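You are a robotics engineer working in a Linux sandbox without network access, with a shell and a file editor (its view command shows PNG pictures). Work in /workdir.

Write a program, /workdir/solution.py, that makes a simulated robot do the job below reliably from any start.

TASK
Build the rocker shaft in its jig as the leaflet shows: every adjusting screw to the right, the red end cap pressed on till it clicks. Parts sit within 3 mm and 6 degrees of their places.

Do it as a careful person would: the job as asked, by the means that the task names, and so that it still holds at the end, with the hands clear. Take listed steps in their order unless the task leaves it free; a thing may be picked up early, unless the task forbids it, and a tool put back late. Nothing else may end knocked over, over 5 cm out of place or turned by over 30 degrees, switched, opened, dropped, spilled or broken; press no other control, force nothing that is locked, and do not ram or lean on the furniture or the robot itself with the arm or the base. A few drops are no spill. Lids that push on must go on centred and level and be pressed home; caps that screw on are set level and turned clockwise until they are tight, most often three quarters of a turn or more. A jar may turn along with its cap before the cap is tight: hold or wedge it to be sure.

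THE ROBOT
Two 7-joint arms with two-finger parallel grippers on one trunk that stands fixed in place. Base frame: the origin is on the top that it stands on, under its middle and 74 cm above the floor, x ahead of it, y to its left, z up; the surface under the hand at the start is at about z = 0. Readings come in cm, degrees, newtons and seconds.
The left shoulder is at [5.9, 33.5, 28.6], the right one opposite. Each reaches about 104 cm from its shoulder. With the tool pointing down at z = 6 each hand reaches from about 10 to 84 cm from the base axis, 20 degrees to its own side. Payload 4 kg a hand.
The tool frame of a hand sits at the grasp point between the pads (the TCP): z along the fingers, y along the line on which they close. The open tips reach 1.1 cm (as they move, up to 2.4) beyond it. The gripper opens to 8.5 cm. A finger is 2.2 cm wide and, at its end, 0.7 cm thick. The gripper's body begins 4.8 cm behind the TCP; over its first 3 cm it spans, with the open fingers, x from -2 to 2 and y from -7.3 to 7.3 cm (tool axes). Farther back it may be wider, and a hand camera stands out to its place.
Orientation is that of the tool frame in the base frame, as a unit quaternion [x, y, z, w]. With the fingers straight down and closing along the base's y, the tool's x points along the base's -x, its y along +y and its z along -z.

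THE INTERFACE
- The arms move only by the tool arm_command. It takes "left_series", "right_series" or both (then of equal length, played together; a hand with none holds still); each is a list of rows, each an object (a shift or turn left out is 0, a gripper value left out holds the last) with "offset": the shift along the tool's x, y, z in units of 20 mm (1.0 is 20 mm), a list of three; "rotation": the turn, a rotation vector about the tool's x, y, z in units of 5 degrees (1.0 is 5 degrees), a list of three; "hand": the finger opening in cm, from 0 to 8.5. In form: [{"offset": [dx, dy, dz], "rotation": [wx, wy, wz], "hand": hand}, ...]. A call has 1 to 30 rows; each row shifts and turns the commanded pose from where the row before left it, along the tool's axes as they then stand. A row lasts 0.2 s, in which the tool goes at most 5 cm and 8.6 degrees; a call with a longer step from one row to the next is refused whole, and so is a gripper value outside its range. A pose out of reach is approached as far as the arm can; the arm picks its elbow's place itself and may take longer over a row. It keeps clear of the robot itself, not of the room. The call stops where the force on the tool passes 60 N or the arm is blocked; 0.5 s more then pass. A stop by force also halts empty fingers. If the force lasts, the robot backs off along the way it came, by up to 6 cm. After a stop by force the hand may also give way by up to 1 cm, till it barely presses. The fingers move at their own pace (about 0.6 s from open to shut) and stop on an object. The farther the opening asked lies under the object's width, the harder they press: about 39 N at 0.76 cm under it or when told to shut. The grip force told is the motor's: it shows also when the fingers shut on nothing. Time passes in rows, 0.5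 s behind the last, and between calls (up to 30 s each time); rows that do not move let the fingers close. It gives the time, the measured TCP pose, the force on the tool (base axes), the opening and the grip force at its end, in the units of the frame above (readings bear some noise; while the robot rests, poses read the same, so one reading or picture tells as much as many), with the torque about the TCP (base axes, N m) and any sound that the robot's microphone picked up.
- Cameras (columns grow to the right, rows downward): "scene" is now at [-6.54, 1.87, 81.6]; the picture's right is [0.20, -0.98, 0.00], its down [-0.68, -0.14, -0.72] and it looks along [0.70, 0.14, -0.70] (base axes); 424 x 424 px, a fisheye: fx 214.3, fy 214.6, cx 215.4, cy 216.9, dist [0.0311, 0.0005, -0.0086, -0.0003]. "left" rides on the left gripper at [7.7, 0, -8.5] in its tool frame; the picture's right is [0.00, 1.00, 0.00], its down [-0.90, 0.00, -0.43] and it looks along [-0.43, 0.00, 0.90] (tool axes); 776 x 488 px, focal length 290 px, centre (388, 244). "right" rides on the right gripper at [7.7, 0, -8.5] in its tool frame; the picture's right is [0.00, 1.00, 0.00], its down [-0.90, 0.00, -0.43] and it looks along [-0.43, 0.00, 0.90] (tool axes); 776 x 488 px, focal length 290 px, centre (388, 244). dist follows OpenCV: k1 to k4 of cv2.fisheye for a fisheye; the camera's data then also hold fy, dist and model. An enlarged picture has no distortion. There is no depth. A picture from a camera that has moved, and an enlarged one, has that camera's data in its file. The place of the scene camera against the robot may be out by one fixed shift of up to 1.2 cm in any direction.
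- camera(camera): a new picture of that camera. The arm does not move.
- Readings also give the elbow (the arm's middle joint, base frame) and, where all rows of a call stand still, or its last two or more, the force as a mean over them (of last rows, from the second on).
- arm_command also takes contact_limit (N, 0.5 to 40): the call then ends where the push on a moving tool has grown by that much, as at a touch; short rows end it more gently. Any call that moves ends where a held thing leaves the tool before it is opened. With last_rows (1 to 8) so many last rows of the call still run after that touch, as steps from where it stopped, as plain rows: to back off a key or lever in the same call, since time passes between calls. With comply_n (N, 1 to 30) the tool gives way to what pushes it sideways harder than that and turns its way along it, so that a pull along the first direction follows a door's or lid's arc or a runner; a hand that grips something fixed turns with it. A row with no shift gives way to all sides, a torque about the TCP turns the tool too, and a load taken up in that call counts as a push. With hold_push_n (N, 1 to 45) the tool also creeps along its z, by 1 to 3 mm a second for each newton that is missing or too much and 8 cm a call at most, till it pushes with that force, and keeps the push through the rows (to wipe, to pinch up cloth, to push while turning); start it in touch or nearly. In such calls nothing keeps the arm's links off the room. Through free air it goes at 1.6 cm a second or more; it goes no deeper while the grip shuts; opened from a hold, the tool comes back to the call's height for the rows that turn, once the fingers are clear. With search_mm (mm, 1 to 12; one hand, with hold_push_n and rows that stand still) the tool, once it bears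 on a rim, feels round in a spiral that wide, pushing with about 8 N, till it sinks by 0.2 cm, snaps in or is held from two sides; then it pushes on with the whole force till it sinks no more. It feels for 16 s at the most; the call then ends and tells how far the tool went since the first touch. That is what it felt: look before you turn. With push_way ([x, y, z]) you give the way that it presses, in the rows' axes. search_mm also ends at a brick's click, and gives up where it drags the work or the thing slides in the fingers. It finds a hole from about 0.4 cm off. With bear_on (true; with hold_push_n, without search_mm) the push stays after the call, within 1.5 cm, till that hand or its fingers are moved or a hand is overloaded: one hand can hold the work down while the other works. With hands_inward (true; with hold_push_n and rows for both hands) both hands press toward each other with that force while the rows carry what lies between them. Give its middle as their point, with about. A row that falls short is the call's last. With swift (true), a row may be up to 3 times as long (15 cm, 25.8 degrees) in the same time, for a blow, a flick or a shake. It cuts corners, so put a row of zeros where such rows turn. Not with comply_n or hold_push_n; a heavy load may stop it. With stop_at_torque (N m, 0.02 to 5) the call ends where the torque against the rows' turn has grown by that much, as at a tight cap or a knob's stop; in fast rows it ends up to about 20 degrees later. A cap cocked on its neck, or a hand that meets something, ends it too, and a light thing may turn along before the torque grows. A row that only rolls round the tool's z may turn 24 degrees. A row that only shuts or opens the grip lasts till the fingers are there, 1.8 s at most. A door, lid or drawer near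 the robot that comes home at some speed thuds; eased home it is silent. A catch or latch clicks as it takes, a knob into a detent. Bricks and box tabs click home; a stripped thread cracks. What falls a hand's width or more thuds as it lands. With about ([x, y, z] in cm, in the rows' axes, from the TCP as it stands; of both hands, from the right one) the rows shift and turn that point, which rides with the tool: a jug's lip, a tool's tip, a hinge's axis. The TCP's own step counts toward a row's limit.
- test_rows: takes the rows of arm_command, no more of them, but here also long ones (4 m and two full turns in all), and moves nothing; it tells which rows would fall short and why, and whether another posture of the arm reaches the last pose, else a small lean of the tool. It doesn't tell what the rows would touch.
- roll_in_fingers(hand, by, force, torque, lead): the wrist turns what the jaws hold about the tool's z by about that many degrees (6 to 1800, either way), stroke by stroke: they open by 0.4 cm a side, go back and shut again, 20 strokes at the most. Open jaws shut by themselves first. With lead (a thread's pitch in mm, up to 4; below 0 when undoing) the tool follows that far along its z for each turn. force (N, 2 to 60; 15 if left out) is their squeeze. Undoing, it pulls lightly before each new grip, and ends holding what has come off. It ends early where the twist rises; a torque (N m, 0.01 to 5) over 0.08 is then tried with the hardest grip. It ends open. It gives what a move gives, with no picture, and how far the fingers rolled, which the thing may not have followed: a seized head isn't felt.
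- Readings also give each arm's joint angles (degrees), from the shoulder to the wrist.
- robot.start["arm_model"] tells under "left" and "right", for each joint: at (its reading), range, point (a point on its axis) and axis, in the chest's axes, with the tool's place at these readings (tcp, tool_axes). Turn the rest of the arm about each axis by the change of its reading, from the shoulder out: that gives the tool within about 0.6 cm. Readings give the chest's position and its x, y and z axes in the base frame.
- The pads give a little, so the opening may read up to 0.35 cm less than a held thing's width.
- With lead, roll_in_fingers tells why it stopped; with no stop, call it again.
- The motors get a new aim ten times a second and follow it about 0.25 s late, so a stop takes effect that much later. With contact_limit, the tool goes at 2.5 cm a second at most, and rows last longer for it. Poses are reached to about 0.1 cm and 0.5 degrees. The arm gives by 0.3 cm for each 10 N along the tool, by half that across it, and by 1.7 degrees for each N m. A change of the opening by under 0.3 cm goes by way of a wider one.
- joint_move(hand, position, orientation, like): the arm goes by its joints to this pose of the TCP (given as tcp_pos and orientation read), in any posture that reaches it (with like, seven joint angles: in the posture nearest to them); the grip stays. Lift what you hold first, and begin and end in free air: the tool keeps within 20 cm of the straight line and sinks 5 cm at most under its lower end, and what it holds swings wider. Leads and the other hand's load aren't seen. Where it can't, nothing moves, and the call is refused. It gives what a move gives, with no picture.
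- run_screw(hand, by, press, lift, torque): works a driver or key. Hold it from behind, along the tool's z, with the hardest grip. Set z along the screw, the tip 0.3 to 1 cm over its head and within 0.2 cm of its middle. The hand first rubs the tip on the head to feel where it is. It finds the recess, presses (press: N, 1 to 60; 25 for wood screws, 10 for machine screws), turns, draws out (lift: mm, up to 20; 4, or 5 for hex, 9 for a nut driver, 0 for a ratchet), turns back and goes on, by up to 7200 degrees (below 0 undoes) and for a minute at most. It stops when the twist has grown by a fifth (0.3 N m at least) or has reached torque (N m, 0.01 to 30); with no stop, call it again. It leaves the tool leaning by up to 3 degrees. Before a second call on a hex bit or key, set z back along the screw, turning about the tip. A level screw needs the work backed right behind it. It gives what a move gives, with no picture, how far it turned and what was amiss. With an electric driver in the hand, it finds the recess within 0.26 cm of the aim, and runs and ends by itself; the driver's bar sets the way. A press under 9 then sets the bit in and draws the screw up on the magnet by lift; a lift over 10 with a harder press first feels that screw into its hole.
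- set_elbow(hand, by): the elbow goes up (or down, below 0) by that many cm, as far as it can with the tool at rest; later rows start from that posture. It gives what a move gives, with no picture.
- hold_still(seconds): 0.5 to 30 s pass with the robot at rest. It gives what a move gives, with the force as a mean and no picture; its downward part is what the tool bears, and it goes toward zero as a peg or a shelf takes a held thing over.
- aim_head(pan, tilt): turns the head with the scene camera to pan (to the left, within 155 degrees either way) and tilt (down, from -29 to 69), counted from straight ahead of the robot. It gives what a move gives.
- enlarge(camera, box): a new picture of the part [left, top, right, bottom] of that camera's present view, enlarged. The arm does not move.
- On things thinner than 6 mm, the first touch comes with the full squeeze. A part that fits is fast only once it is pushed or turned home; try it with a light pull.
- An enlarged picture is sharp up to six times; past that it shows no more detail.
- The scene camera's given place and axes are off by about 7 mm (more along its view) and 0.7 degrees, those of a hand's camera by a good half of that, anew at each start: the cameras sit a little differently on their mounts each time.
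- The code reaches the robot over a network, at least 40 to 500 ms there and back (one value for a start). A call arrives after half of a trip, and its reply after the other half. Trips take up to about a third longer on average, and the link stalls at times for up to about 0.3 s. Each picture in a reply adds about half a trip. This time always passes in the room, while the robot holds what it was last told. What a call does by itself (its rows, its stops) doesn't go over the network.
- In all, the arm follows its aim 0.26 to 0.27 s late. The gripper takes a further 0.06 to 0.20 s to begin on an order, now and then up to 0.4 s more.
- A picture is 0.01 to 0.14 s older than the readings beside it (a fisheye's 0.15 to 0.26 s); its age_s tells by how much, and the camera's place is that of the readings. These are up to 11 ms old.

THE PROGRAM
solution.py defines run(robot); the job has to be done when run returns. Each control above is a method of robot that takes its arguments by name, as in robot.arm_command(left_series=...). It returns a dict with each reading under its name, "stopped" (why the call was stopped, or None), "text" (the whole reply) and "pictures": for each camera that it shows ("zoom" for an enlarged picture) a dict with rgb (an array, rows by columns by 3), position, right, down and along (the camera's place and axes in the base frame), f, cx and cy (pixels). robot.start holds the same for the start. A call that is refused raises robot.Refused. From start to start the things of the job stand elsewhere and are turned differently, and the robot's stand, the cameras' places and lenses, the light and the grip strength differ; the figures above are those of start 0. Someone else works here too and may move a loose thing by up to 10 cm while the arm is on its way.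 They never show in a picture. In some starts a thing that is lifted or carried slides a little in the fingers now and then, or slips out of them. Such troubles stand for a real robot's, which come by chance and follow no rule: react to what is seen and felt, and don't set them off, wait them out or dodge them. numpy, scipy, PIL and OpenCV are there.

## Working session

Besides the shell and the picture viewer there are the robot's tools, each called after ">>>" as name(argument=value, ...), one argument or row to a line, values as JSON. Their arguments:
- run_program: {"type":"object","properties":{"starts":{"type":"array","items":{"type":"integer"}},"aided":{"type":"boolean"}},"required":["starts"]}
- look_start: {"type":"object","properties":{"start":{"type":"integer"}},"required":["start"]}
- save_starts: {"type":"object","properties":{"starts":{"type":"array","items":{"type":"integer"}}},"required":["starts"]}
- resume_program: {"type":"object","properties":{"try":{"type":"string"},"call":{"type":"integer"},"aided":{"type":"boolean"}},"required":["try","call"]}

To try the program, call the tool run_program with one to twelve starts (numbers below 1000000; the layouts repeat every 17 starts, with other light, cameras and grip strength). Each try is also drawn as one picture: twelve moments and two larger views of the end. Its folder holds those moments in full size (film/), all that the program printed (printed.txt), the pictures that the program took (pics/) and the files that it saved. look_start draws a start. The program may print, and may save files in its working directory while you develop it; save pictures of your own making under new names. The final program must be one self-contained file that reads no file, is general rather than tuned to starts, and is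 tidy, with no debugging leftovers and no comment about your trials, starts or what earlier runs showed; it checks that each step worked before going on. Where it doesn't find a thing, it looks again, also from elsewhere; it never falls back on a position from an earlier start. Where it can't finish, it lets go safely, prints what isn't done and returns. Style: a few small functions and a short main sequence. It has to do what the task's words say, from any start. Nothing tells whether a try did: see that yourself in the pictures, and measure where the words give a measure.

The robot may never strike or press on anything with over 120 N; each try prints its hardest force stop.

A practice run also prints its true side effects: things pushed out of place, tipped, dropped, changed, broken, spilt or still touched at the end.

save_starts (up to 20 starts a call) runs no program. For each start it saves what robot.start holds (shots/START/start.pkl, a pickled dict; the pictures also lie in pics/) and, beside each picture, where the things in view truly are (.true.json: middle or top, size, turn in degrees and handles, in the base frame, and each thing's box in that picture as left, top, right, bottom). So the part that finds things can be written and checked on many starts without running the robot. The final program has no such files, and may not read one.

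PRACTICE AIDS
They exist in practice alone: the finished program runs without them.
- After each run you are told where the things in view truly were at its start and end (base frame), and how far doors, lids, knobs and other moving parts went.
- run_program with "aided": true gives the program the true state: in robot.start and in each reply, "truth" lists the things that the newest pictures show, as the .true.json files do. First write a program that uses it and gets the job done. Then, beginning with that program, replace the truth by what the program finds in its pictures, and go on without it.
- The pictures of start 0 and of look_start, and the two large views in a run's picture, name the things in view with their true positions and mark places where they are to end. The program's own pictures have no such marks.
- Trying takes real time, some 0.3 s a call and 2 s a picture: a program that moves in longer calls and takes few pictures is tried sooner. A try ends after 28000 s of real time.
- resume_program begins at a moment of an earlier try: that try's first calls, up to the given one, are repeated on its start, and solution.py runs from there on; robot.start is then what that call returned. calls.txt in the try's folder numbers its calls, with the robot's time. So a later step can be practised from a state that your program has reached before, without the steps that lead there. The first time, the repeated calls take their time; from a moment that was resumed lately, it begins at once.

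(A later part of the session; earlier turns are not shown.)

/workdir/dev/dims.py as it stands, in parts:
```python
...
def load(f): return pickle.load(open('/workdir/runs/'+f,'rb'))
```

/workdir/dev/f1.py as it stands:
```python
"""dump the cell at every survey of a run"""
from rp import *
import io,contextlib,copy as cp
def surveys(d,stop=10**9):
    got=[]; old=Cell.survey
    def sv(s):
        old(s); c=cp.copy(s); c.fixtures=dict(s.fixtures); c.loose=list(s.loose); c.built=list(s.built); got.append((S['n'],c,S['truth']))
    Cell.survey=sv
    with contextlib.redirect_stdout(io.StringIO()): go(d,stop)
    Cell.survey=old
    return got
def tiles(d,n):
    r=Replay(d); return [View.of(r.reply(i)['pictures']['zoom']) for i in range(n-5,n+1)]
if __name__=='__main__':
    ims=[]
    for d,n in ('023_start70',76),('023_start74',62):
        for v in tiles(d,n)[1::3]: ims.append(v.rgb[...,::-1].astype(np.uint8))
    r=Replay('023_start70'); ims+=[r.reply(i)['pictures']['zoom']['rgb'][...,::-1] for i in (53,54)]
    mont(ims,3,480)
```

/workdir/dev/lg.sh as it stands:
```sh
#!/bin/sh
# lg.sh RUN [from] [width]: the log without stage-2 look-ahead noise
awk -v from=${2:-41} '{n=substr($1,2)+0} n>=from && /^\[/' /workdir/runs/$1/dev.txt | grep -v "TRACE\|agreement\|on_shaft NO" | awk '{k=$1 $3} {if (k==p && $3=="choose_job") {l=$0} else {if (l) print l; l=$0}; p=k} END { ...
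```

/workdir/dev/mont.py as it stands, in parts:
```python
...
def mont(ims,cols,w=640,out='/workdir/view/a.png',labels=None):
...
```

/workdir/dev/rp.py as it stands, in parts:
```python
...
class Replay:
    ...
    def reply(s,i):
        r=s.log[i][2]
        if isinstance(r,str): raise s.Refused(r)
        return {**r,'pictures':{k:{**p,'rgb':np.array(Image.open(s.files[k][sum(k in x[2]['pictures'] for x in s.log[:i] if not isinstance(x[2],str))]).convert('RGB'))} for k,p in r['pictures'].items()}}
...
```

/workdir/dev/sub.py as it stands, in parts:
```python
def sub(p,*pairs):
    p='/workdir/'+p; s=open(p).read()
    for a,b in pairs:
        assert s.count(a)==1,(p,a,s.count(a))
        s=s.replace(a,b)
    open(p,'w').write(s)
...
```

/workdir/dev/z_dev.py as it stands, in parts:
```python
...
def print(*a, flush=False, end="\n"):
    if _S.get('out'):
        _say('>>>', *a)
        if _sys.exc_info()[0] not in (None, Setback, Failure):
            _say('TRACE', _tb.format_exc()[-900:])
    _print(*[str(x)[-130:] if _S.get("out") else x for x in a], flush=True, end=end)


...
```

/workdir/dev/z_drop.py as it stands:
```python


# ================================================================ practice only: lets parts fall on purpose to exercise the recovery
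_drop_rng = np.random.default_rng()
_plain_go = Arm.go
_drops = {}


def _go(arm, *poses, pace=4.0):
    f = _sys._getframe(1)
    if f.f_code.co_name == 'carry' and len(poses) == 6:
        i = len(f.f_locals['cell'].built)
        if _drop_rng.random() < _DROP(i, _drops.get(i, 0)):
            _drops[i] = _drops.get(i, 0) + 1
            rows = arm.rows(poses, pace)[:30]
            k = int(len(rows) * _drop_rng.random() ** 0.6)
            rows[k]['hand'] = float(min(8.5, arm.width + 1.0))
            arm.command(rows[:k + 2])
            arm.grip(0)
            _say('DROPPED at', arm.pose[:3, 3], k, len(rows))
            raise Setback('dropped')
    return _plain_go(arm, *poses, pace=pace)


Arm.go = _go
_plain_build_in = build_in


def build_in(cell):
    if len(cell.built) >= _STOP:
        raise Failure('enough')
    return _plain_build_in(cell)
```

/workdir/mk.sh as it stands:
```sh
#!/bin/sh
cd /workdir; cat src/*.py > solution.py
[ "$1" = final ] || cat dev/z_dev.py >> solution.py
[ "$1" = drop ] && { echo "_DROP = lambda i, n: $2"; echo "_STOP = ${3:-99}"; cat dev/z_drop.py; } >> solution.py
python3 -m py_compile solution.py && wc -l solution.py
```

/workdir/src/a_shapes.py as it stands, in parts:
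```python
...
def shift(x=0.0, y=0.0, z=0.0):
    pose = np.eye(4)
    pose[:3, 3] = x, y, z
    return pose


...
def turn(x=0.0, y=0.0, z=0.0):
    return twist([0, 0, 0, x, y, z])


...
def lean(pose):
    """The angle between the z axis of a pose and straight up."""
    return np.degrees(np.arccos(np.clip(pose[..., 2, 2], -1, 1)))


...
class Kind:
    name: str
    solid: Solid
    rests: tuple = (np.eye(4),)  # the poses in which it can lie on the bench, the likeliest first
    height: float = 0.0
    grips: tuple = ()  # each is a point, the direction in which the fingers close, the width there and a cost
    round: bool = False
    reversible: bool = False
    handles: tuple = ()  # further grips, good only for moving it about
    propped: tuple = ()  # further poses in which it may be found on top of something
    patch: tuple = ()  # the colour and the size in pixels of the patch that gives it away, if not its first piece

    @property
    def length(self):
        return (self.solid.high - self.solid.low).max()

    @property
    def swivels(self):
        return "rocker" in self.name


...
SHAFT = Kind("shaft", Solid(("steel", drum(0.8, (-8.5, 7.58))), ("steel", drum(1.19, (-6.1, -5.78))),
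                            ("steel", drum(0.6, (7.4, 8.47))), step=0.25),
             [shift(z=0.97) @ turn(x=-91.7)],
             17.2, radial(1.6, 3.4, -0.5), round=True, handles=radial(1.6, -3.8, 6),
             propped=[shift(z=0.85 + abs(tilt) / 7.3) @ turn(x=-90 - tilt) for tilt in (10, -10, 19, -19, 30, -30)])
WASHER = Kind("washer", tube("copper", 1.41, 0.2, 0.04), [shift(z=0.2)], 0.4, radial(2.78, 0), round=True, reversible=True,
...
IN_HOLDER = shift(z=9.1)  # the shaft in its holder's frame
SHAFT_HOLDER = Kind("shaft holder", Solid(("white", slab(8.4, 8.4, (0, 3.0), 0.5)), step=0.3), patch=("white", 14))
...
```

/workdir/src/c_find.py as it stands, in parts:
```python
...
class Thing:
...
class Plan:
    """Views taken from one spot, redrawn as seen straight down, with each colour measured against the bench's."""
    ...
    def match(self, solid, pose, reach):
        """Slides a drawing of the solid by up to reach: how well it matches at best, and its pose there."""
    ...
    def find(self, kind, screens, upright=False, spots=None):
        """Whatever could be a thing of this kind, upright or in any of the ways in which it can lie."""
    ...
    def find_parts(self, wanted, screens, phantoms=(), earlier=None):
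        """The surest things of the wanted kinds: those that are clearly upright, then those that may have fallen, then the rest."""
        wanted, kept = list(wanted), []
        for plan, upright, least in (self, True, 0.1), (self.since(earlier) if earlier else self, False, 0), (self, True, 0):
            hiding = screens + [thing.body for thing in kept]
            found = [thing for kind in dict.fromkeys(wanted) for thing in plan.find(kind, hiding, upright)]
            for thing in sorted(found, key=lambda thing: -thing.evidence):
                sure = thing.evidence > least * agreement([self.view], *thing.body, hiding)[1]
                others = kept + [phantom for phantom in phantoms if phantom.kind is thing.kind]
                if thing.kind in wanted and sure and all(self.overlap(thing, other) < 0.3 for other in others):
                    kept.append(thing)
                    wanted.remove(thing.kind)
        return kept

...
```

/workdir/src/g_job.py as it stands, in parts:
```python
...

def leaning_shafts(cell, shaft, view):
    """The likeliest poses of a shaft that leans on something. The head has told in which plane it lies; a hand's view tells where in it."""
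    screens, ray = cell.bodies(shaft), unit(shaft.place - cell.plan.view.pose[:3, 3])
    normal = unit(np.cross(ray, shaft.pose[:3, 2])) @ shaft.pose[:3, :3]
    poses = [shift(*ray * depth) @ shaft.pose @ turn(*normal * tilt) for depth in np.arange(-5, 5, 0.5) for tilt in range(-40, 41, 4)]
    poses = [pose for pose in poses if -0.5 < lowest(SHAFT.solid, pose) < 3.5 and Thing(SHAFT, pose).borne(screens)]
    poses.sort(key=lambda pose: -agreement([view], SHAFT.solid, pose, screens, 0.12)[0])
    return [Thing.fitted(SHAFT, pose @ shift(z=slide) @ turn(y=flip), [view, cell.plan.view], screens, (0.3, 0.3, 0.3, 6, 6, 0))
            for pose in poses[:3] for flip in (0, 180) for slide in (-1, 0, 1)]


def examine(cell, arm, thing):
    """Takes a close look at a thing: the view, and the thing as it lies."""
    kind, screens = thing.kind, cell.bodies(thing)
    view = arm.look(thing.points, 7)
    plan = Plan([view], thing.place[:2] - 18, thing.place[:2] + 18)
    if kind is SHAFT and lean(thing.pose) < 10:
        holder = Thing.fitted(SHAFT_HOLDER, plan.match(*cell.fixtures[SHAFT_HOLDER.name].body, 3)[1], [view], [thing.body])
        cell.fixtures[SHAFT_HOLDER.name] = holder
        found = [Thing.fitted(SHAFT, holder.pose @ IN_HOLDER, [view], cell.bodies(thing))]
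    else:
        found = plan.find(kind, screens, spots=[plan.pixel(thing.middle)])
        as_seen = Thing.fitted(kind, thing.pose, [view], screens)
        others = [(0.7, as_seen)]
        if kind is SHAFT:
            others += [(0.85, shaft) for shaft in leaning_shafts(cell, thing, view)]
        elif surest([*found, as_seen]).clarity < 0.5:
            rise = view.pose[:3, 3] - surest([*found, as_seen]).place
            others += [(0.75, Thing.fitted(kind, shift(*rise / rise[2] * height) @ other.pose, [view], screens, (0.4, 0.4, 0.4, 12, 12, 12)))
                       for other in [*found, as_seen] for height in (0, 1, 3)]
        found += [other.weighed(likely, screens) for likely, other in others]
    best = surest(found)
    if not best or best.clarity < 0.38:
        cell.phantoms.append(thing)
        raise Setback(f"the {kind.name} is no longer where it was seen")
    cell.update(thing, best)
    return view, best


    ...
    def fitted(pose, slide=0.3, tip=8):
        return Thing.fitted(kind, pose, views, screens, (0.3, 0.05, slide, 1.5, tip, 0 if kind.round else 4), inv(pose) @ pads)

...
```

>>> run_program(
  starts=[86,89,91,92,93,94],
  aided=true,
)

```text
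start 86: the program ran to its end; ended at 213 s after 98 calls; force stops 0; side effects: none; picture: runs/026_start86/film.png
truly, at the start (base frame, cm): rocker shaft middle [43.7, 11.2, 9.1], turned -85.0 degrees; thrust washer middle [41.2, -24.9, 1.8], turned -77.0 degrees; inlet rocker middle [17.5, 27.5, 0.8], turned 70.0 degrees; rocker pedestal middle [31.5, 32.3, 1.0], turned -161.0 degrees; exhaust rocker middle [21.9, -27.1, 0.8], turned 83.0 degrees; inlet rocker middle [31.9, 15.4, 0.8], turned 140.0 degrees; rocker pedestal middle [34.3, -34.6, 1.0], turned -84.0 degrees; exhaust rocker middle [22.9, -36.5, 0.8], turned 43.0 degrees; thrust washer middle [42.4, -30.4, 1.8], turned -77.0 degrees; end cap middle [45.0, -13.2, 0.7], turned -107.0 degrees; shaft holder middle [43.7, 11.2, 1.5], turned -85.0 degrees; leaflet middle [61.7, -26.7, 13.3], turned -99.0 degrees; washer holder middle [41.8, -27.6, 1.1], turned -77.0 degrees
truly, at the end (base frame, cm): rocker shaft middle [31.0, -6.0, 10.1], turned -136.0 degrees; thrust washer middle [41.2, -24.9, 1.8], turned -77.0 degrees; inlet rocker middle [17.5, 27.5, 0.8], turned 70.0 degrees; rocker pedestal middle [31.5, 32.3, 1.0], turned -161.0 degrees; exhaust rocker middle [21.8, -27.2, 0.8], turned 85.0 degrees; spacer tube middle [17.0, -4.4, 1.1], turned -99.0 degrees; inlet rocker middle [31.9, 15.4, 0.8], turned 140.0 degrees; rocker pedestal middle [34.3, -34.6, 1.0], turned -84.0 degrees; exhaust rocker middle [22.9, -36.5, 0.8], turned 43.0 degrees; thrust washer middle [42.4, -30.4, 1.8], turned -77.0 degrees; end cap middle [45.0, -13.2, 0.7], turned -107.0 degrees
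Setback: the shaft slipped out.
gh. Not built in: washer, inlet rocker, pedestal, exhaust rocker, spacer, inlet rocker, pedestal, exhaust rocker, washer, end cap.

start 89: the program ran to its end; ended at 264 s after 129 calls; force stops 0; side effects: none; picture: runs/026_start89/film.png
truly, at the start (base frame, cm): rocker shaft middle [35.9, -0.8, 9.1], turned -54.0 degrees; thrust washer middle [38.4, -15.4, 1.8], turned -44.0 degrees; inlet rocker middle [3.3, 12.4, 0.8], turned 28.0 degrees; rocker pedestal middle [-6.4, -11.6, 1.0], turned -177.0 degrees; exhaust rocker middle [17.5, -28.0, 0.8], turned -47.0 degrees; inlet rocker middle [1.0, -19.2, 0.8], turned -5.0 degrees; rocker pedestal middle [32.5, -34.3, 1.0], turned -61.0 degrees; exhaust rocker middle [32.0, -49.6, 0.8], turned 1.0 degrees; thrust washer middle [42.5, -19.2, 1.8], turned -44.0 degrees; end cap middle [44.6, -27.5, 0.7], turned 171.0 degrees; leaflet middle [65.8, -13.6, 13.3], turned -31.0 degrees; shaft holder middle [35.9, -0.8, 1.5], turned -54.0 degrees; washer holder middle [40.5, -17.3, 1.1], turned -44.0 degrees
truly, at the end (base frame, cm): rocker shaft middle [26.1, -17.7, 10.1], turned 146.0 degrees; thrust washer middle [38.4, -15.4, 1.8], turned -44.0 degrees; inlet rocker middle [3.3, 12.4, 0.8], turned 28.0 degrees; rocker pedestal middle [-6.4, -11.6, 1.0], turned -177.0 degrees; exhaust rocker middle [15.3, -30.8, 0.8], turned -71.0 degrees; inlet rocker middle [1.0, -19.2, 0.8], turned -5.0 degrees; rocker pedestal middle [32.5, -34.3, 1.0], turned -61.0 degrees; exhaust rocker middle [32.0, -49.6, 0.8], turned 1.0 degrees; thrust washer middle [42.5, -19.2, 1.8], turned -44.0 degrees; end cap middle [44.6, -27.5, 0.7], turned 171.0 degrees
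Setback: the shaft slipped out.
gh. Not built in: washer, inlet rocker, pedestal, exhaust rocker, spacer, inlet rocker, pedestal, exhaust rocker, washer, end cap.

start 91: the program ran to its end; ended at 268 s after 126 calls; force stops 0; side effects: none; picture: runs/026_start91/film.png
truly, at the start (base frame, cm): rocker shaft middle [48.4, 14.6, 9.1], turned -112.0 degrees; thrust washer middle [41.6, -7.3, 1.8], turned -83.0 degrees; inlet rocker middle [7.6, 19.9, 0.8], turned 30.0 degrees; rocker pedestal middle [14.5, 8.6, 1.0], turned 94.0 degrees; exhaust rocker middle [26.0, -26.9, 0.8], turned 85.0 degrees; spacer tube middle [20.5, 20.2, 1.1], turned 26.0 degrees; inlet rocker middle [35.2, 15.3, 0.8], turned 28.0 degrees; rocker pedestal middle [22.8, -18.4, 1.0], turned 68.0 degrees; exhaust rocker middle [33.7, -39.6, 0.8], turned -15.0 degrees; thrust washer middle [42.4, -12.8, 1.8], turned -83.0 degrees; end cap middle [33.3, -16.1, 0.7], turned 136.0 degrees; leaflet middle [61.3, -23.9, 13.3], turned -92.0 degrees; shaft holder middle [48.4, 14.6, 1.5], turned -112.0 degrees; washer holder middle [42.0, -10.0, 1.1], turned -83.0 degrees
truly, at the end (base frame, cm): rocker shaft middle [31.0, -1.0, 10.1], turned -47.0 degrees; thrust washer middle [41.6, -7.3, 1.8], turned -83.0 degrees; inlet rocker middle [7.6, 19.9, 0.8], turned 30.0 degrees; rocker pedestal middle [14.5, 8.6, 1.0], turned 94.0 degrees; exhaust rocker middle [26.0, -26.9, 0.8], turned 85.0 degrees; spacer tube middle [20.5, 20.2, 1.1], turned 26.0 degrees; inlet rocker middle [33.9, 15.4, 0.8], turned 44.0 degrees; rocker pedestal middle [22.8, -18.4, 1.0], turned 68.0 degrees; exhaust rocker middle [33.7, -39.6, 0.8], turned -15.0 degrees; thrust washer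 middle [42.4, -12.8, 1.8], turned -83.0 degrees; end cap middle [33.3, -16.1, 0.7], turned 136.0 degrees
Setback: the shaft slipped out.
gh. Not built in: washer, inlet rocker, pedestal, exhaust rocker, spacer, inlet rocker, pedestal, exhaust rocker, washer, end cap.

start 92: the program ran to its end; ended at 1245 s after 368 calls; force stops 0; side effects: none; picture: runs/026_start92/film.png
truly, at the start (base frame, cm): rocker shaft middle [38.9, 13.8, 9.1], turned -65.0 degrees; thrust washer middle [45.8, -20.6, 1.8], turned -93.0 degrees; inlet rocker middle [37.6, 33.6, 0.8], turned 13.0 degrees; rocker pedestal middle [27.8, 25.6, 1.0], turned -100.0 degrees; exhaust rocker middle [19.3, -18.3, 0.8], turned 133.0 degrees; inlet rocker middle [19.1, -1.9, 0.8], turned 135.0 degrees; rocker pedestal middle [40.2, -39.2, 1.0], turned 29.0 degrees; exhaust rocker middle [21.8, -34.4, 0.8], turned 62.0 degrees; thrust washer middle [45.5, -26.2, 1.8], turned -93.0 degrees; end cap middle [35.4, -22.6, 0.7], turned -84.0 degrees; shaft holder middle [38.9, 13.8, 1.5], turned -65.0 degrees; washer holder middle [45.6, -23.4, 1.1], turned -93.0 degrees; leaflet middle [65.9, -20.9, 13.3], turned -96.0 degrees
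truly, at the end (base frame, cm): rocker shaft middle [34.5, 2.7, 8.6], turned -42.0 degrees; thrust washer middle [45.8, -20.6, 1.8], turned -93.0 degrees; inlet rocker middle [37.6, 33.6, 0.8], turned 13.0 degrees; rocker pedestal middle [27.8, 25.6, 1.0], turned -100.0 degrees; exhaust rocker middle [19.3, -18.3, 0.8], turned 133.0 degrees; inlet rocker middle [19.1, -1.9, 0.8], turned 135.0 degrees; rocker pedestal middle [40.2, -39.2, 1.0], turned 29.0 degrees; exhaust rocker middle [21.8, -34.4, 0.8], turned 62.0 degrees; thrust washer middle [45.5, -26.2, 1.8], turned -93.0 degrees; end cap middle [35.4, -22.6, 0.7], turned -84.0 degrees
Setback: the shaft slipped out.
Setback: the shaft is no longer where it was seen.
Setback: the shaft is no longer where it was seen.
Setback: the shaft is no longer where it was seen.
Setback: the fingers didn't get hold of the shaft.
Setback: the shaft is no longer where it was seen.
Setback: the fingers didn't get hold of the shaft.
Setback: the shaft is no longer where it was seen.
Setback: the shaft has moved.
Setback: the fingers didn't get hold of the shaft.
Setback: the shaft is no longer where it was seen.
Setback: the fingers didn't get hold of the shaft.
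 built in: shaft, washer, inlet rocker, pedestal, exhaust rocker, spacer, inlet rocker, pedestal, exhaust rocker, washer, end cap.

start 93: the program ran to its end; ended at 165 s after 72 calls; force stops 0; side effects: none; picture: runs/026_start93/film.png
truly, at the start (base frame, cm): rocker shaft middle [47.2, 15.6, 9.1], turned -122.0 degrees; thrust washer middle [47.3, -12.5, 1.8], turned -116.0 degrees; inlet rocker middle [27.7, 32.2, 0.8], turned -98.0 degrees; rocker pedestal middle [13.5, 17.9, 1.0], turned -15.0 degrees; exhaust rocker middle [21.7, -24.8, 0.8], turned -132.0 degrees; inlet rocker middle [25.6, 14.5, 0.8], turned 105.0 degrees; rocker pedestal middle [26.9, -12.0, 1.0], turned 158.0 degrees; exhaust rocker middle [39.5, -34.5, 0.8], turned -172.0 degrees; thrust washer middle [44.8, -17.5, 1.8], turned -116.0 degrees; end cap middle [28.5, -24.2, 0.7], turned -87.0 degrees; leaflet middle [64.3, -26.7, 13.3], turned -86.0 degrees; washer holder middle [46.1, -15.0, 1.1], turned -116.0 degrees; shaft holder middle [47.2, 15.6, 1.5], turned -122.0 degrees
truly, at the end (base frame, cm): rocker shaft middle [31.0, -1.0, 10.1], turned 169.0 degrees; thrust washer middle [47.3, -12.5, 1.8], turned -116.0 degrees; inlet rocker middle [27.7, 32.2, 0.8], turned -98.0 degrees; rocker pedestal middle [13.5, 17.9, 1.0], turned -15.0 degrees; exhaust rocker middle [21.7, -24.8, 0.8], turned -132.0 degrees; spacer tube middle [3.7, 18.8, 1.1], turned 36.0 degrees; inlet rocker middle [25.6, 14.5, 0.8], turned 105.0 degrees; rocker pedestal middle [26.9, -12.0, 1.0], turned 158.0 degrees; exhaust rocker middle [39.5, -34.5, 0.8], turned -172.0 degrees; thrust washer middle [44.8, -17.5, 1.8], turned -116.0 degrees; end cap middle [28.5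, -24.2, 0.7], turned -87.0 degrees
Setback: the shaft slipped out.
gh. Not built in: washer, inlet rocker, pedestal, exhaust rocker, spacer, inlet rocker, pedestal, exhaust rocker, washer, end cap.

start 94: the program ran to its end; ended at 434 s after 194 calls; force stops 0; side effects: none; picture: runs/026_start94/film.png
truly, at the start (base frame, cm): rocker shaft middle [42.9, 23.1, 9.1], turned -79.0 degrees; thrust washer middle [42.9, -5.4, 1.8], turned -62.0 degrees; inlet rocker middle [23.5, 32.0, 0.8], turned -145.0 degrees; rocker pedestal middle [45.0, 11.7, 1.0], turned 137.0 degrees; exhaust rocker middle [22.0, -17.1, 0.8], turned 132.0 degrees; spacer tube middle [20.0, 4.2, 1.1], turned 27.0 degrees; inlet rocker middle [21.4, 22.8, 0.8], turned -118.0 degrees; rocker pedestal middle [38.4, -19.7, 1.0], turned -152.0 degrees; exhaust rocker middle [23.0, -35.8, 0.8], turned 54.0 degrees; thrust washer middle [45.5, -10.3, 1.8], turned -62.0 degrees; end cap middle [29.5, -5.8, 0.7], turned -117.0 degrees; shaft holder middle [42.9, 23.1, 1.5], turned -79.0 degrees; washer holder middle [44.2, -7.9, 1.1], turned -62.0 degrees; leaflet middle [65.1, -22.6, 13.3], turned -88.0 degrees
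truly, at the end (base frame, cm): rocker shaft middle [31.0, 4.0, 10.1], turned 72.0 degrees; thrust washer middle [42.9, -5.4, 1.8], turned -62.0 degrees; inlet rocker middle [23.5, 32.0, 0.8], turned -145.0 degrees; rocker pedestal middle [45.0, 11.7, 1.0], turned 137.0 degrees; exhaust rocker middle [22.0, -17.1, 0.8], turned 132.0 degrees; spacer tube middle [20.0, 4.2, 1.1], turned 27.0 degrees; inlet rocker middle [21.4, 22.8, 0.8], turned -118.0 degrees; rocker pedestal middle [38.4, -19.7, 1.0], turned -152.0 degrees; exhaust rocker middle [23.0, -35.8, 0.8], turned 54.0 degrees; thrust washer middle [45.5, -10.3, 1.8], turned -62.0 degrees; end cap middle [29.5, -5.8, 0.7], turned -117.0 degrees
Setback: the shaft slipped out.
gh. Not built in: washer, inlet rocker, pedestal, exhaust rocker, spacer, inlet rocker, pedestal, exhaust rocker, washer, end cap.
```

```bash
cd /workdir && dev/lg.sh 026_start92 45 130 | grep -v survey | head -24; grep survey runs/026_start92/dev.txt | grep -o "^\[[0-9]*\|sha\[[^]]*\][/0-9]*" | tr '\n' ' '; dev/lg.sh 026_start93 50 130 | tail -5; cd dev; python3 - <<'E'
from f1 import *
L=pickle.load(open(f'/workdir/runs/026_start92/log.pkl','rb'))
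e=[(i,x[1]['camera'][0]) for i,x in enumerate(L) if x[0]=='enlarge' and x[1]['camera']!='scene' and i>50]; print(e[:12])
n=[i for i in range(55,70) if L[i][0]=='enlarge' and L[i][1]['camera']=='scene'][5]
r=Replay('026_start92'); p=Plan(tiles('026_start92',n),(0,-30),(60,30))
mont([np.rot90(p.view.rgb[...,::-1].astype(np.uint8)).copy()]+[r.reply(i)['pictures']['zoom']['rgb'][...,::-1] for i,_ in e[:2]],3,450)
E
```

```text
[50 123s] take w1.53
[52 127s] arm_command STOP None ['heard: thud']
[53 128s] DROPPED at [33.33 0.26 23.15] 7 13
[53 128s] >>> Setback: the shaft slipped out.
[67 155s] choose_job l cost 6.2 lean 45>33 w1.6 z17 q[ 88 35 -4 129 71 51 20]
[71 164s] >>> Setback: the shaft is no longer where it was seen.
[88 212s] choose_job l cost 5.3 lean 0>8 w1.6 z12 q[ 62 39 0 83 0 59 -70] SETDOWN2 to [ 27. 10. 1. -38. 92.]
[95 242s] >>> Setback: the shaft is no longer where it was seen.
[112 288s] choose_job r cost 7.2 lean 20>15 w1.6 z24 q[ 24 41 1 85 -7 73 -15] SETDOWN2 to [ 27. 14. 1. -130. 92.]
[115 311s] >>> Setback: the shaft is no longer where it was seen.
[132 354s] choose_job l cost 3.8 lean 20>40 w1.6 z19 q[ 76 62 30 35 -20 106 -161]
[138 379s] examine shaft [ 26. -7.03 4.84 -176.08 61.21] c0.43 TRUE [34.5, 2.7, 8.6] -42.0 0
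[138 379s] choose_job l cost 3.9 lean 20>41 w1.6 z19 q[ 83 50 31 61 -14 91 -150]
[141 386s] examine shaft [ 25.73 -5.1 4.39 -179.68 61.89] c0.46 TRUE [34.5, 2.7, 8.6] -42.0 0
[141 386s] choose_job l cost 3.6 lean 20>42 w1.6 z19 q[ 85 48 30 68 -12 87 -148]
[147 396s] >>> Setback: the fingers didn't get hold of the shaft.
[164 443s] choose_job l cost 5.3 lean 0>8 w1.6 z12 q[ 62 39 0 83 0 59 111] SETDOWN2 to [ 27. 10. 1. -38. 92.]
[170 474s] >>> Setback: the shaft is no longer where it was seen.
[187 522s] choose_job l cost 5.6 lean 20>10 w1.6 z11 q[ 42 57 1 52 -16 84 133] SETDOWN2 to [ 27. -26. 1. 9. 92.]
[192 550s] examine shaft [ 28.82 -13.02 2.2 90.49 98.42] c0.38 TRUE [34.5, 2.7, 8.6] -42.0 0
[192 550s] choose_job l cost 5.5 lean 0>7 w1.6 z10 q[ 70 35 0 93 0 52 -70] SETDOWN2 to [ 35. -30. 1. -44. 92.]
[198 587s] examine shaft [ 26. -9.07 2.34 177.96 98.3 ] c0.42 TRUE [34.5, 2.7, 8.6] -42.0 0
[198 587s] choose_job l cost 4.6 lean 0>7 w1.6 z10 q[67 38 0 86 0 56 25] SETDOWN2 to [ 27. -26. 1. 178. 92.]
[201 607s] examine shaft [ 25.56 -7. 2.04 -179.85 79.3 ] c0.43 TRUE [34.5, 2.7, 8.6] -42.0 0
[8 sha[40 14  9] [40 sha[39 14  9] [63 sha[39  3  2]/78 [82 [106 [125 [158 [181 [218 [237 [272 [310 [337 [54 131s] >>> Setback: the shaft slipped out.
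[64 140s] survey inl[25 15 1] exh[ 22 -25 1] ped[ 27 -11 1] ped[13 17 1] exh[ 39 -35 1] spa[ 4 19 1] end[ 29 -24 1] was[ 45 -18 2]
[68 156s] on_shaft YES shaft [ 31. -1.01 10.1 -89.94 0.13] c0.67 TRUE [31.0, -1.0, 10.1] 169.0 0 dz 0.00 dyaw 0.0 each [0.72, 0.54
[68 156s] >>> Not done: enough. Not built in: washer, inlet rocker, pedestal, exhaust rocker, spacer, inlet rocker, pedestal, exha
[72 165s] END
[(67, 'l'), (71, 'l'), (85, 'r'), (88, 'r'), (95, 'l'), (109, 'r'), (112, 'r'), (115, 'r'), (128, 'r'), (132, 'r'), (138, 'l'), (141, 'l')]
```

View /workdir/view/a.png

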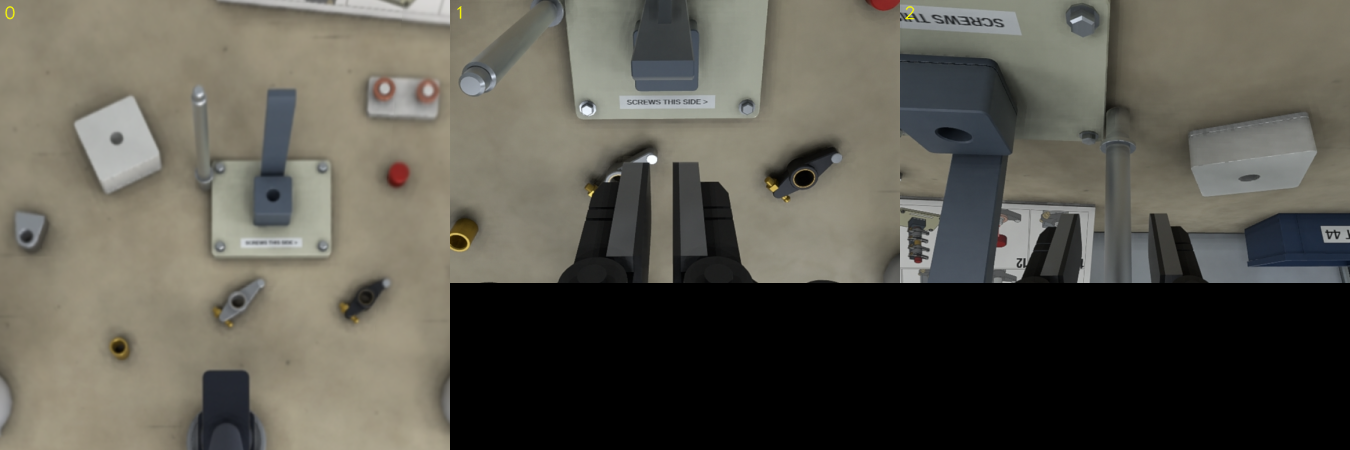

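```bash
cd /workdir/dev && python3 - <<'E'
from sub import *
sub('src/a_shapes.py',('propped=[shift(z=0.85 + abs(tilt) / 7.3) @ turn(x=-90 - tilt) for tilt in (10, -10, 19, -19, 30, -30)])',
 'propped=[shift(z=8.5), *(shift(z=0.85 + abs(tilt) / 7.3) @ turn(x=-90 - tilt) for tilt in (10, -10, 19, -19, 30, -30))])'),
 ('# further poses in which it may be found on top of something','# further poses in which it may be found, on its end or on top of something'))
sub('src/c_find.py',('for kind in dict.fromkeys(wanted) for thing in plan.find(kind, hiding, upright)]','for kind in dict.fromkeys(wanted) if not (upright and kind is SHAFT) for thing in plan.find(kind, hiding, upright)]'))
sub('src/g_job.py',('''    if kind is SHAFT and lean(thing.pose) < 10:
        holder = Thing.fitted(SHAFT_HOLDER, plan.match(*cell.fixtures[SHAFT_HOLDER.name].body, 3)[1], [view], [thing.body])
''','''    holder = cell.fixtures.get(SHAFT_HOLDER.name)
    if kind is SHAFT and holder and norm(thing.place - (holder.pose @ IN_HOLDER)[:3, 3]) < 1.5:
        holder = Thing.fitted(SHAFT_HOLDER, plan.match(*holder.body, 3)[1], [view], [thing.body])
'''),
('''def leaning_shafts(cell, shaft, view):
    """The likeliest poses of a shaft that leans on something. The head''','''def propped_shafts(cell, shaft, view):
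    """The likeliest poses of a shaft that doesn't lie flat. The head'''),('in leaning_shafts(','in propped_shafts('))
E
(OMP_NUM_THREADS=1 python3 ex.py 026_start92 2>&1 | head -12 > /tmp/e1.txt  &  OMP_NUM_THREADS=1 python3 ex.py 025_start89 2>&1 | grep head | head -5 > /tmp/e2.txt; wait); cat /tmp/e1.txt /tmp/e2.txt | cut -c1-150
```

```text
026_start92 63 head e[ 0.1 -0.  -0.1] lean 0/0 c0.44 ev7.6 8s
     71 e[ 0.1 -0.  -0.1] lean 0/0 c0.48 ev6.5 2s
026_start92 82 head e[ 0.1 -0.  -0.1] lean 0/0 c0.44 ev7.6 8s
     95 e[-0.  -0.   0.1] lean 0/0 c0.48 ev6.1 3s
026_start92 106 head e[ 0.1 -0.  -0.1] lean 0/0 c0.44 ev7.6 8s
     115 e[ 0.1 -0.   0. ] lean 0/0 c0.50 ev6.5 3s
026_start92 125 head e[ 0.1 -0.  -0.1] lean 0/0 c0.44 ev7.7 7s
     138 e[-0.4 -0.1  0.6] lean 0/0 c0.45 ev3.3 2s
     141 e[-0.1 -0.   0.2] lean 0/0 c0.46 ev5.3 2s
026_start92 158 head e[ 0.1 -0.  -0.1] lean 0/0 c0.44 ev7.6 7s
     170 e[-0.1 -0.   0.1] lean 0/0 c0.48 ev6.4 3s
026_start92 181 head e[ 0.1 -0.  -0.1] lean 0/0 c0.44 ev7.6 7s
025_start89 59 head e[ 0.2 -0.2 -0. ] lean 92/92 c0.40 ev7.0 9s
025_start89 106 head e[ 0.3  0.  -0. ] lean 92/92 c0.39 ev6.5 10s
025_start89 120 head e[-0.1 -0.1 -0. ] lean 92/92 c0.43 ev8.3 9s
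025_start89 134 head e[ 0. -0. -0.] lean 92/92 c0.39 ev6.6 9s
025_start89 150 head e[-0.1 -0.1 -0. ] lean 92/92 c0.43 ev8.3 9s
```

```bash
cd /workdir && ./mk.sh drop "(i > 0 and n == 0) * 0.75"
```

```text
1768 solution.py
```

>>> run_program(
  starts=[95,96,97,101],
  aided=true,
)

```text
start 95: the program ran to its end; ended at 1359 s after 678 calls; force stops 0; side effects: none; picture: runs/027_start95/film.png
truly, at the start (base frame, cm): rocker shaft middle [48.2, 9.9, 9.1], turned -105.0 degrees; thrust washer middle [33.1, -7.3, 1.8], turned -88.0 degrees; inlet rocker middle [34.3, 31.8, 0.8], turned 168.0 degrees; rocker pedestal middle [44.4, 40.0, 1.0], turned -161.0 degrees; exhaust rocker middle [11.1, -5.8, 0.8], turned -177.0 degrees; spacer tube middle [27.3, 44.7, 1.1], turned 130.0 degrees; inlet rocker middle [27.3, 21.8, 0.8], turned -80.0 degrees; rocker pedestal middle [14.9, 1.7, 1.0], turned 37.0 degrees; exhaust rocker middle [8.8, -22.2, 0.8], turned 22.0 degrees; thrust washer middle [33.4, -12.9, 1.8], turned -88.0 degrees; end cap middle [42.5, -21.6, 0.7], turned 165.0 degrees; leaflet middle [61.1, -22.7, 13.3], turned -104.0 degrees; washer holder middle [33.3, -10.1, 1.1], turned -88.0 degrees; shaft holder middle [48.2, 9.9, 1.5], turned -105.0 degrees
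truly, at the end (base frame, cm): rocker shaft middle [31.0, 4.0, 10.1], turned 34.0 degrees; thrust washer middle [31.0, 4.0, 4.5], turned 138.0 degrees; inlet rocker middle [30.9, 4.5, 12.9], turned -90.0 degrees; rocker pedestal middle [69.3, 37.4, 1.6], turned 64.0 degrees; exhaust rocker middle [30.9, 4.3, 9.1], turned -95.0 degrees; spacer tube middle [31.0, 4.0, 11.0], turned 118.0 degrees; inlet rocker middle [31.0, 4.5, 5.5], turned -91.0 degrees; rocker pedestal middle [31.8, 4.0, 7.3], turned -91.0 degrees; exhaust rocker middle [8.8, -22.2, 0.8], turned 22.0 degrees; thrust washer middle [33.4, -12.9, 1.8], turned -88.0 degrees; end cap middle [42.5, -21.6, 0.7], turned 165.0 degrees
Setback: the washer slipped out.
Setback: the washer slipped out.
Setback: the fingers didn't get hold of the washer.
Setback: the inlet rocker slipped out.
Setback: the pedestal slipped out.
Setback: the exhaust rocker slipped out.
Setback: the spacer slipped out.
Setback: the inlet rocker slipped out.
Setback: the pedestal slipped out.
Setback: the pedestal lies out of reach.
Setback: the pedestal lies out of reach.
Setback: the pedestal lies out of reach.
Setback: the pedestal has moved.
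Setback: the pedestal lies out of reach.
Setback: the pedestal is no longer where it was seen.
Setback: the pedestal is no longer where it was seen.
Setback: the pedestal has moved.
Setback: the pedestal had to be drawn into free room.
Setback: the pedestal lies out of reach.
Setback: the pedestal is no longer where it was seen.
Not done: the pedestal is no longer where it was seen. Not built in: pedestal, exhaust rocker, washer, end cap.

start 96: the program ran to its end; ended at 1019 s after 458 calls; force stops 0; side effects: none; picture: runs/027_start96/film.png
truly, at the start (base frame, cm): rocker shaft middle [43.4, 21.7, 9.1], turned -59.0 degrees; thrust washer middle [44.9, -4.4, 1.8], turned -69.0 degrees; inlet rocker middle [25.9, 37.8, 0.8], turned 19.0 degrees; rocker pedestal middle [45.6, 11.2, 1.0], turned 86.0 degrees; exhaust rocker middle [30.3, -14.6, 0.8], turned 178.0 degrees; spacer tube middle [24.4, 19.3, 1.1], turned -97.0 degrees; inlet rocker middle [9.0, 6.4, 0.8], turned 154.0 degrees; rocker pedestal middle [12.3, -19.3, 1.0], turned -123.0 degrees; exhaust rocker middle [35.3, -30.0, 0.8], turned 146.0 degrees; thrust washer middle [46.9, -9.6, 1.8], turned -69.0 degrees; end cap middle [28.3, -9.1, 0.7], turned -107.0 degrees; washer holder middle [45.9, -7.0, 1.1], turned -69.0 degrees; leaflet middle [62.0, -19.1, 13.3], turned -92.0 degrees; shaft holder middle [43.4, 21.7, 1.5], turned -59.0 degrees
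truly, at the end (base frame, cm): rocker shaft middle [31.0, 4.0, 10.1], turned -60.0 degrees; thrust washer middle [31.0, 4.0, 4.5], turned -59.0 degrees; inlet rocker middle [30.9, 4.5, 12.9], turned -91.0 degrees; rocker pedestal middle [31.8, 4.0, 7.3], turned -91.0 degrees; exhaust rocker middle [30.9, 4.2, 9.1], turned -91.0 degrees; spacer tube middle [31.0, 4.0, 11.0], turned -29.0 degrees; inlet rocker middle [30.9, 4.5, 5.5], turned -91.0 degrees; rocker pedestal middle [44.3, -7.5, 1.7], turned -115.0 degrees; exhaust rocker middle [35.3, -30.0, 0.8], turned 146.0 degrees; thrust washer middle [47.1, -9.8, 1.8], turned -76.0 degrees; end cap middle [28.3, -9.1, 0.7], turned -107.0 degrees
Setback: the pedestal slipped out.
Setback: the spacer slipped out.
Setback: the inlet rocker slipped out.
Setback: the pedestal slipped out.
Setback: the pedestal is no longer where it was seen.
Setback: the pedestal lies out of reach.
Setback: the pedestal lies out of reach.
Setback: the pedestal lies out of reach.
Setback: the pedestal lies out of reach.
Setback: the pedestal lies out of reach.
Setback: the pedestal lies out of reach.
Setback: the pedestal lies out of reach.
Setback: the pedestal lies out of reach.
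Setback: the pedestal lies out of reach.
Setback: the pedestal lies out of reach.
Not done: the pedestal lies out of reach. Not built in: pedestal, exhaust rocker, washer, end cap.

start 97: the program ran to its end; ended at 1650 s after 965 calls; force stops 0; side effects: none; picture: runs/027_start97/film.png
truly, at the start (base frame, cm): rocker shaft middle [44.9, 20.4, 9.1], turned -112.0 degrees; thrust washer middle [46.0, -7.3, 1.8], turned -106.0 degrees; inlet rocker middle [14.7, 23.7, 0.8], turned 25.0 degrees; rocker pedestal middle [41.9, 36.7, 1.0], turned 133.0 degrees; exhaust rocker middle [24.0, -10.3, 0.8], turned -61.0 degrees; spacer tube middle [34.2, 15.2, 1.1], turned 157.0 degrees; inlet rocker middle [28.0, 18.8, 0.8], turned 75.0 degrees; rocker pedestal middle [33.8, -33.8, 1.0], turned 179.0 degrees; exhaust rocker middle [30.7, -20.9, 0.8], turned 162.0 degrees; thrust washer middle [44.4, -12.6, 1.8], turned -106.0 degrees; end cap middle [31.9, -7.9, 0.7], turned 89.0 degrees; leaflet middle [63.7, -17.2, 13.3], turned -86.0 degrees; washer holder middle [45.2, -10.0, 1.1], turned -106.0 degrees; shaft holder middle [44.9, 20.4, 1.5], turned -112.0 degrees
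truly, at the end (base frame, cm): rocker shaft middle [31.0, 4.0, 10.1], turned -121.0 degrees; thrust washer middle [31.0, 4.0, 4.5], turned -107.0 degrees; inlet rocker middle [30.9, 4.5, 5.5], turned -91.0 degrees; rocker pedestal middle [31.8, 4.0, 7.3], turned -91.0 degrees; exhaust rocker middle [30.9, 4.3, 16.5], turned -91.0 degrees; spacer tube middle [31.0, 4.0, 11.0], turned -11.0 degrees; inlet rocker middle [30.9, 4.5, 12.9], turned -90.0 degrees; rocker pedestal middle [31.8, 4.0, 14.7], turned -89.0 degrees; exhaust rocker middle [30.9, 4.2, 9.1], turned -90.0 degrees; thrust washer middle [31.0, 4.0, 17.5], turned -106.0 degrees; end cap middle [31.1, 4.1, 19.0], turned 155.0 degrees
Setback: the washer slipped out.
Setback: the inlet rocker slipped out.
Setback: the pedestal slipped out.
Setback: the exhaust rocker has moved.
Setback: the exhaust rocker slipped out.
Setback: the spacer slipped out.
Setback: the inlet rocker slipped out.
Setback: the exhaust rocker slipped out.
Setback: the fingers met something at the washer.
Setback: the end cap slipped out.
Setback: the end cap can't be laid handily.
Setback: the end cap doesn't sit in its place.
Not done: the shaft has come out of the jig. Not built in: end cap.

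start 101: the program ran to its end; ended at 561 s after 293 calls; force stops 0; side effects: none; picture: runs/027_start101/film.png
truly, at the start (base frame, cm): rocker shaft middle [33.7, 5.6, 9.1], turned -33.0 degrees; thrust washer middle [41.7, -11.2, 1.8], turned -28.0 degrees; inlet rocker middle [1.9, 12.3, 0.8], turned -32.0 degrees; rocker pedestal middle [30.7, 19.5, 1.0], turned 162.0 degrees; exhaust rocker middle [23.9, -36.3, 0.8], turned -130.0 degrees; spacer tube middle [32.2, -20.8, 1.1], turned -55.0 degrees; inlet rocker middle [16.7, 3.2, 0.8], turned -2.0 degrees; rocker pedestal middle [43.9, -29.0, 1.0], turned 22.0 degrees; exhaust rocker middle [22.5, -46.0, 0.8], turned -43.0 degrees; thrust washer middle [46.6, -13.8, 1.8], turned -28.0 degrees; end cap middle [38.1, -16.8, 0.7], turned -57.0 degrees; leaflet middle [65.2, -4.4, 13.3], turned -31.0 degrees; washer holder middle [44.1, -12.5, 1.1], turned -28.0 degrees; shaft holder middle [33.7, 5.6, 1.5], turned -33.0 degrees
truly, at the end (base frame, cm): rocker shaft middle [26.2, -10.6, 10.1], turned -45.0 degrees; thrust washer middle [26.2, -10.6, 4.5], turned -127.0 degrees; inlet rocker middle [1.9, 12.3, 0.8], turned -32.0 degrees; rocker pedestal middle [30.7, 19.5, 1.0], turned 162.0 degrees; exhaust rocker middle [23.9, -36.3, 0.8], turned -130.0 degrees; spacer tube middle [32.1, -21.1, 1.1], turned -55.0 degrees; inlet rocker middle [25.8, -10.3, 5.5], turned -47.0 degrees; rocker pedestal middle [38.4, -11.9, 1.5], turned -36.0 degrees; exhaust rocker middle [22.5, -46.0, 0.8], turned -43.0 degrees; thrust washer middle [46.6, -13.8, 1.8], turned -27.0 degrees; end cap middle [39.0, -17.1, 0.7], turned -62.0 degrees
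Setback: the washer slipped out.
Setback: the inlet rocker slipped out.
Setback: the pedestal is no longer where it was seen.
Setback: the pedestal lies out of reach.
Setback: the pedestal slipped out.
Setback: the pedestal lies out of reach.
Setback: the pedestal lies out of reach.
Setback: the pedestal is no longer where it was seen.
Setback: the pedestal lies out of reach.
Setback: the pedestal lies out of reach.
Setback: the pedestal lies out of reach.
Setback: the pedestal lies out of reach.
Setback: the pedestal lies out of reach.
Setback: the pedestal lies out of reach.
destal lies out of reach. Not built in: pedestal, exhaust rocker, spacer, inlet rocker, pedestal, exhaust rocker, washer, end cap.
```

```bash
cd /workdir && for s in 95 96 101; do echo == $s; n=$(grep DROPPED runs/027_start$s/dev.txt | tail -1 | sed 's/^\[\([0-9]*\).*/\1/'); dev/lg.sh 027_start$s $n 135 | sed 's/survey.*\(ped\[[^]]*\][/0-9]*\).*/survey \1/' | head -17; done; cd dev; python3 - <<'E'
from f1 import *
ims=[]
for d,c in ('027_start95',(69,37)),('027_start96',(44,-7)),('027_start101',(38,-12)):
    L=pickle.load(open(f'/workdir/runs/{d}/log.pkl','rb'))
    ns=[i for i in range(6,len(L)) if all(L[j][0]=='enlarge' and L[j][1]['camera']=='scene' for j in range(i-5,i+1))]
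    p=Plan(tiles(d,ns[-1]),np.subtract(c,18),np.add(c,18)); ims.append(np.rot90(p.view.rgb[...,::-1].astype(np.uint8)).copy())
mont(ims,3,400)
E
```

```text
== 95
[488 914s] DROPPED at [35.44 10.44 22.41] 16 22
[488 914s] >>> Setback: the pedestal slipped out.
[499 925s] survey ped[ 50 -41 1]
[503 937s] choose_job None
[503 937s] >>> Setback: the pedestal lies out of reach.
[513 951s] survey ped[ 50 -41 1]
[513 951s] choose_job None
[513 951s] >>> Setback: the pedestal lies out of reach.
[519 951s] survey ped[ 50 -41 1]
[519 951s] choose_job None
[519 951s] >>> Setback: the pedestal lies out of reach.
[525 951s] survey ped[34 -9 1]
[525 951s] choose_job l cost 5.4 lean 0>0 w3.8 z7 q[56 33 0 95 0 52 19]
[530 984s] examine pedestal [ 32.54 -7.74 2.57 68.88 101.48] c0.39 TRUE [31.8, 4.0, 7.3] -91.0 0
[530 984s] choose_job l cost 6.7 lean 0>49 w4.4 z9 q[56 34 0 92 0 54 36] SETDOWN1 to [ 31. 24. 2. 174. 150.]
[533 990s] examine pedestal [33.94 -7.4 1.85 93.2 74.34] c0.42 TRUE [31.8, 4.0, 7.3] -91.0 0
[533 990s] choose_job l cost 7.2 lean 0>44 w4.4 z9 q[56 34 0 93 0 52 30] SETDOWN1 to [ 31. 24. 2. -176. 30.]
== 96
[372 841s] DROPPED at [29.05 -0.67 22.77] 14 19
[372 841s] >>> Setback: the pedestal slipped out.
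[383 854s] survey ped[44 -5 1]
[387 870s] choose_job r cost 4.5 lean 0>0 w3.8 z7 q[ 36 35 0 92 0 53 -14]
[394 890s] >>> Setback: the pedestal is no longer where it was seen.
[404 902s] survey ped[41 22 1]
[404 902s] choose_job None
[404 902s] >>> Setback: the pedestal lies out of reach.
[410 902s] survey ped[41 22 1]
[410 902s] choose_job None
[410 902s] >>> Setback: the pedestal lies out of reach.
[416 902s] survey ped[41 22 1]
[416 902s] choose_job None
[416 902s] >>> Setback: the pedestal lies out of reach.
[422 902s] survey ped[41 22 1]
[422 902s] choose_job None
[422 902s] >>> Setback: the pedestal lies out of reach.
== 101
[218 412s] DROPPED at [ 33.83 -16.64 17.01] 9 17
[218 412s] >>> Setback: the pedestal slipped out.
[228 423s] survey ped[45 0 1]
[231 437s] choose_job None
[231 437s] >>> Setback: the pedestal lies out of reach.
[240 451s] survey ped[45 0 1]
[240 451s] choose_job None
[240 451s] >>> Setback: the pedestal lies out of reach.
[246 451s] survey ped[25 -3 1]/88
[246 451s] choose_job r cost 11.5 lean 20>13 w2.0 z25 q[ 72 31 -4 105 19 60 35] SETDOWN2 to [ 46. -30. 2. -58. 90.]
[252 488s] >>> Setback: the pedestal is no longer where it was seen.
[263 501s] survey ped[45 0 1]
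[263 501s] choose_job None
[263 501s] >>> Setback: the pedestal lies out of reach.
[269 501s] survey ped[45 0 1]
[269 501s] choose_job None
[269 501s] >>> Setback: the pedestal lies out of reach.
```

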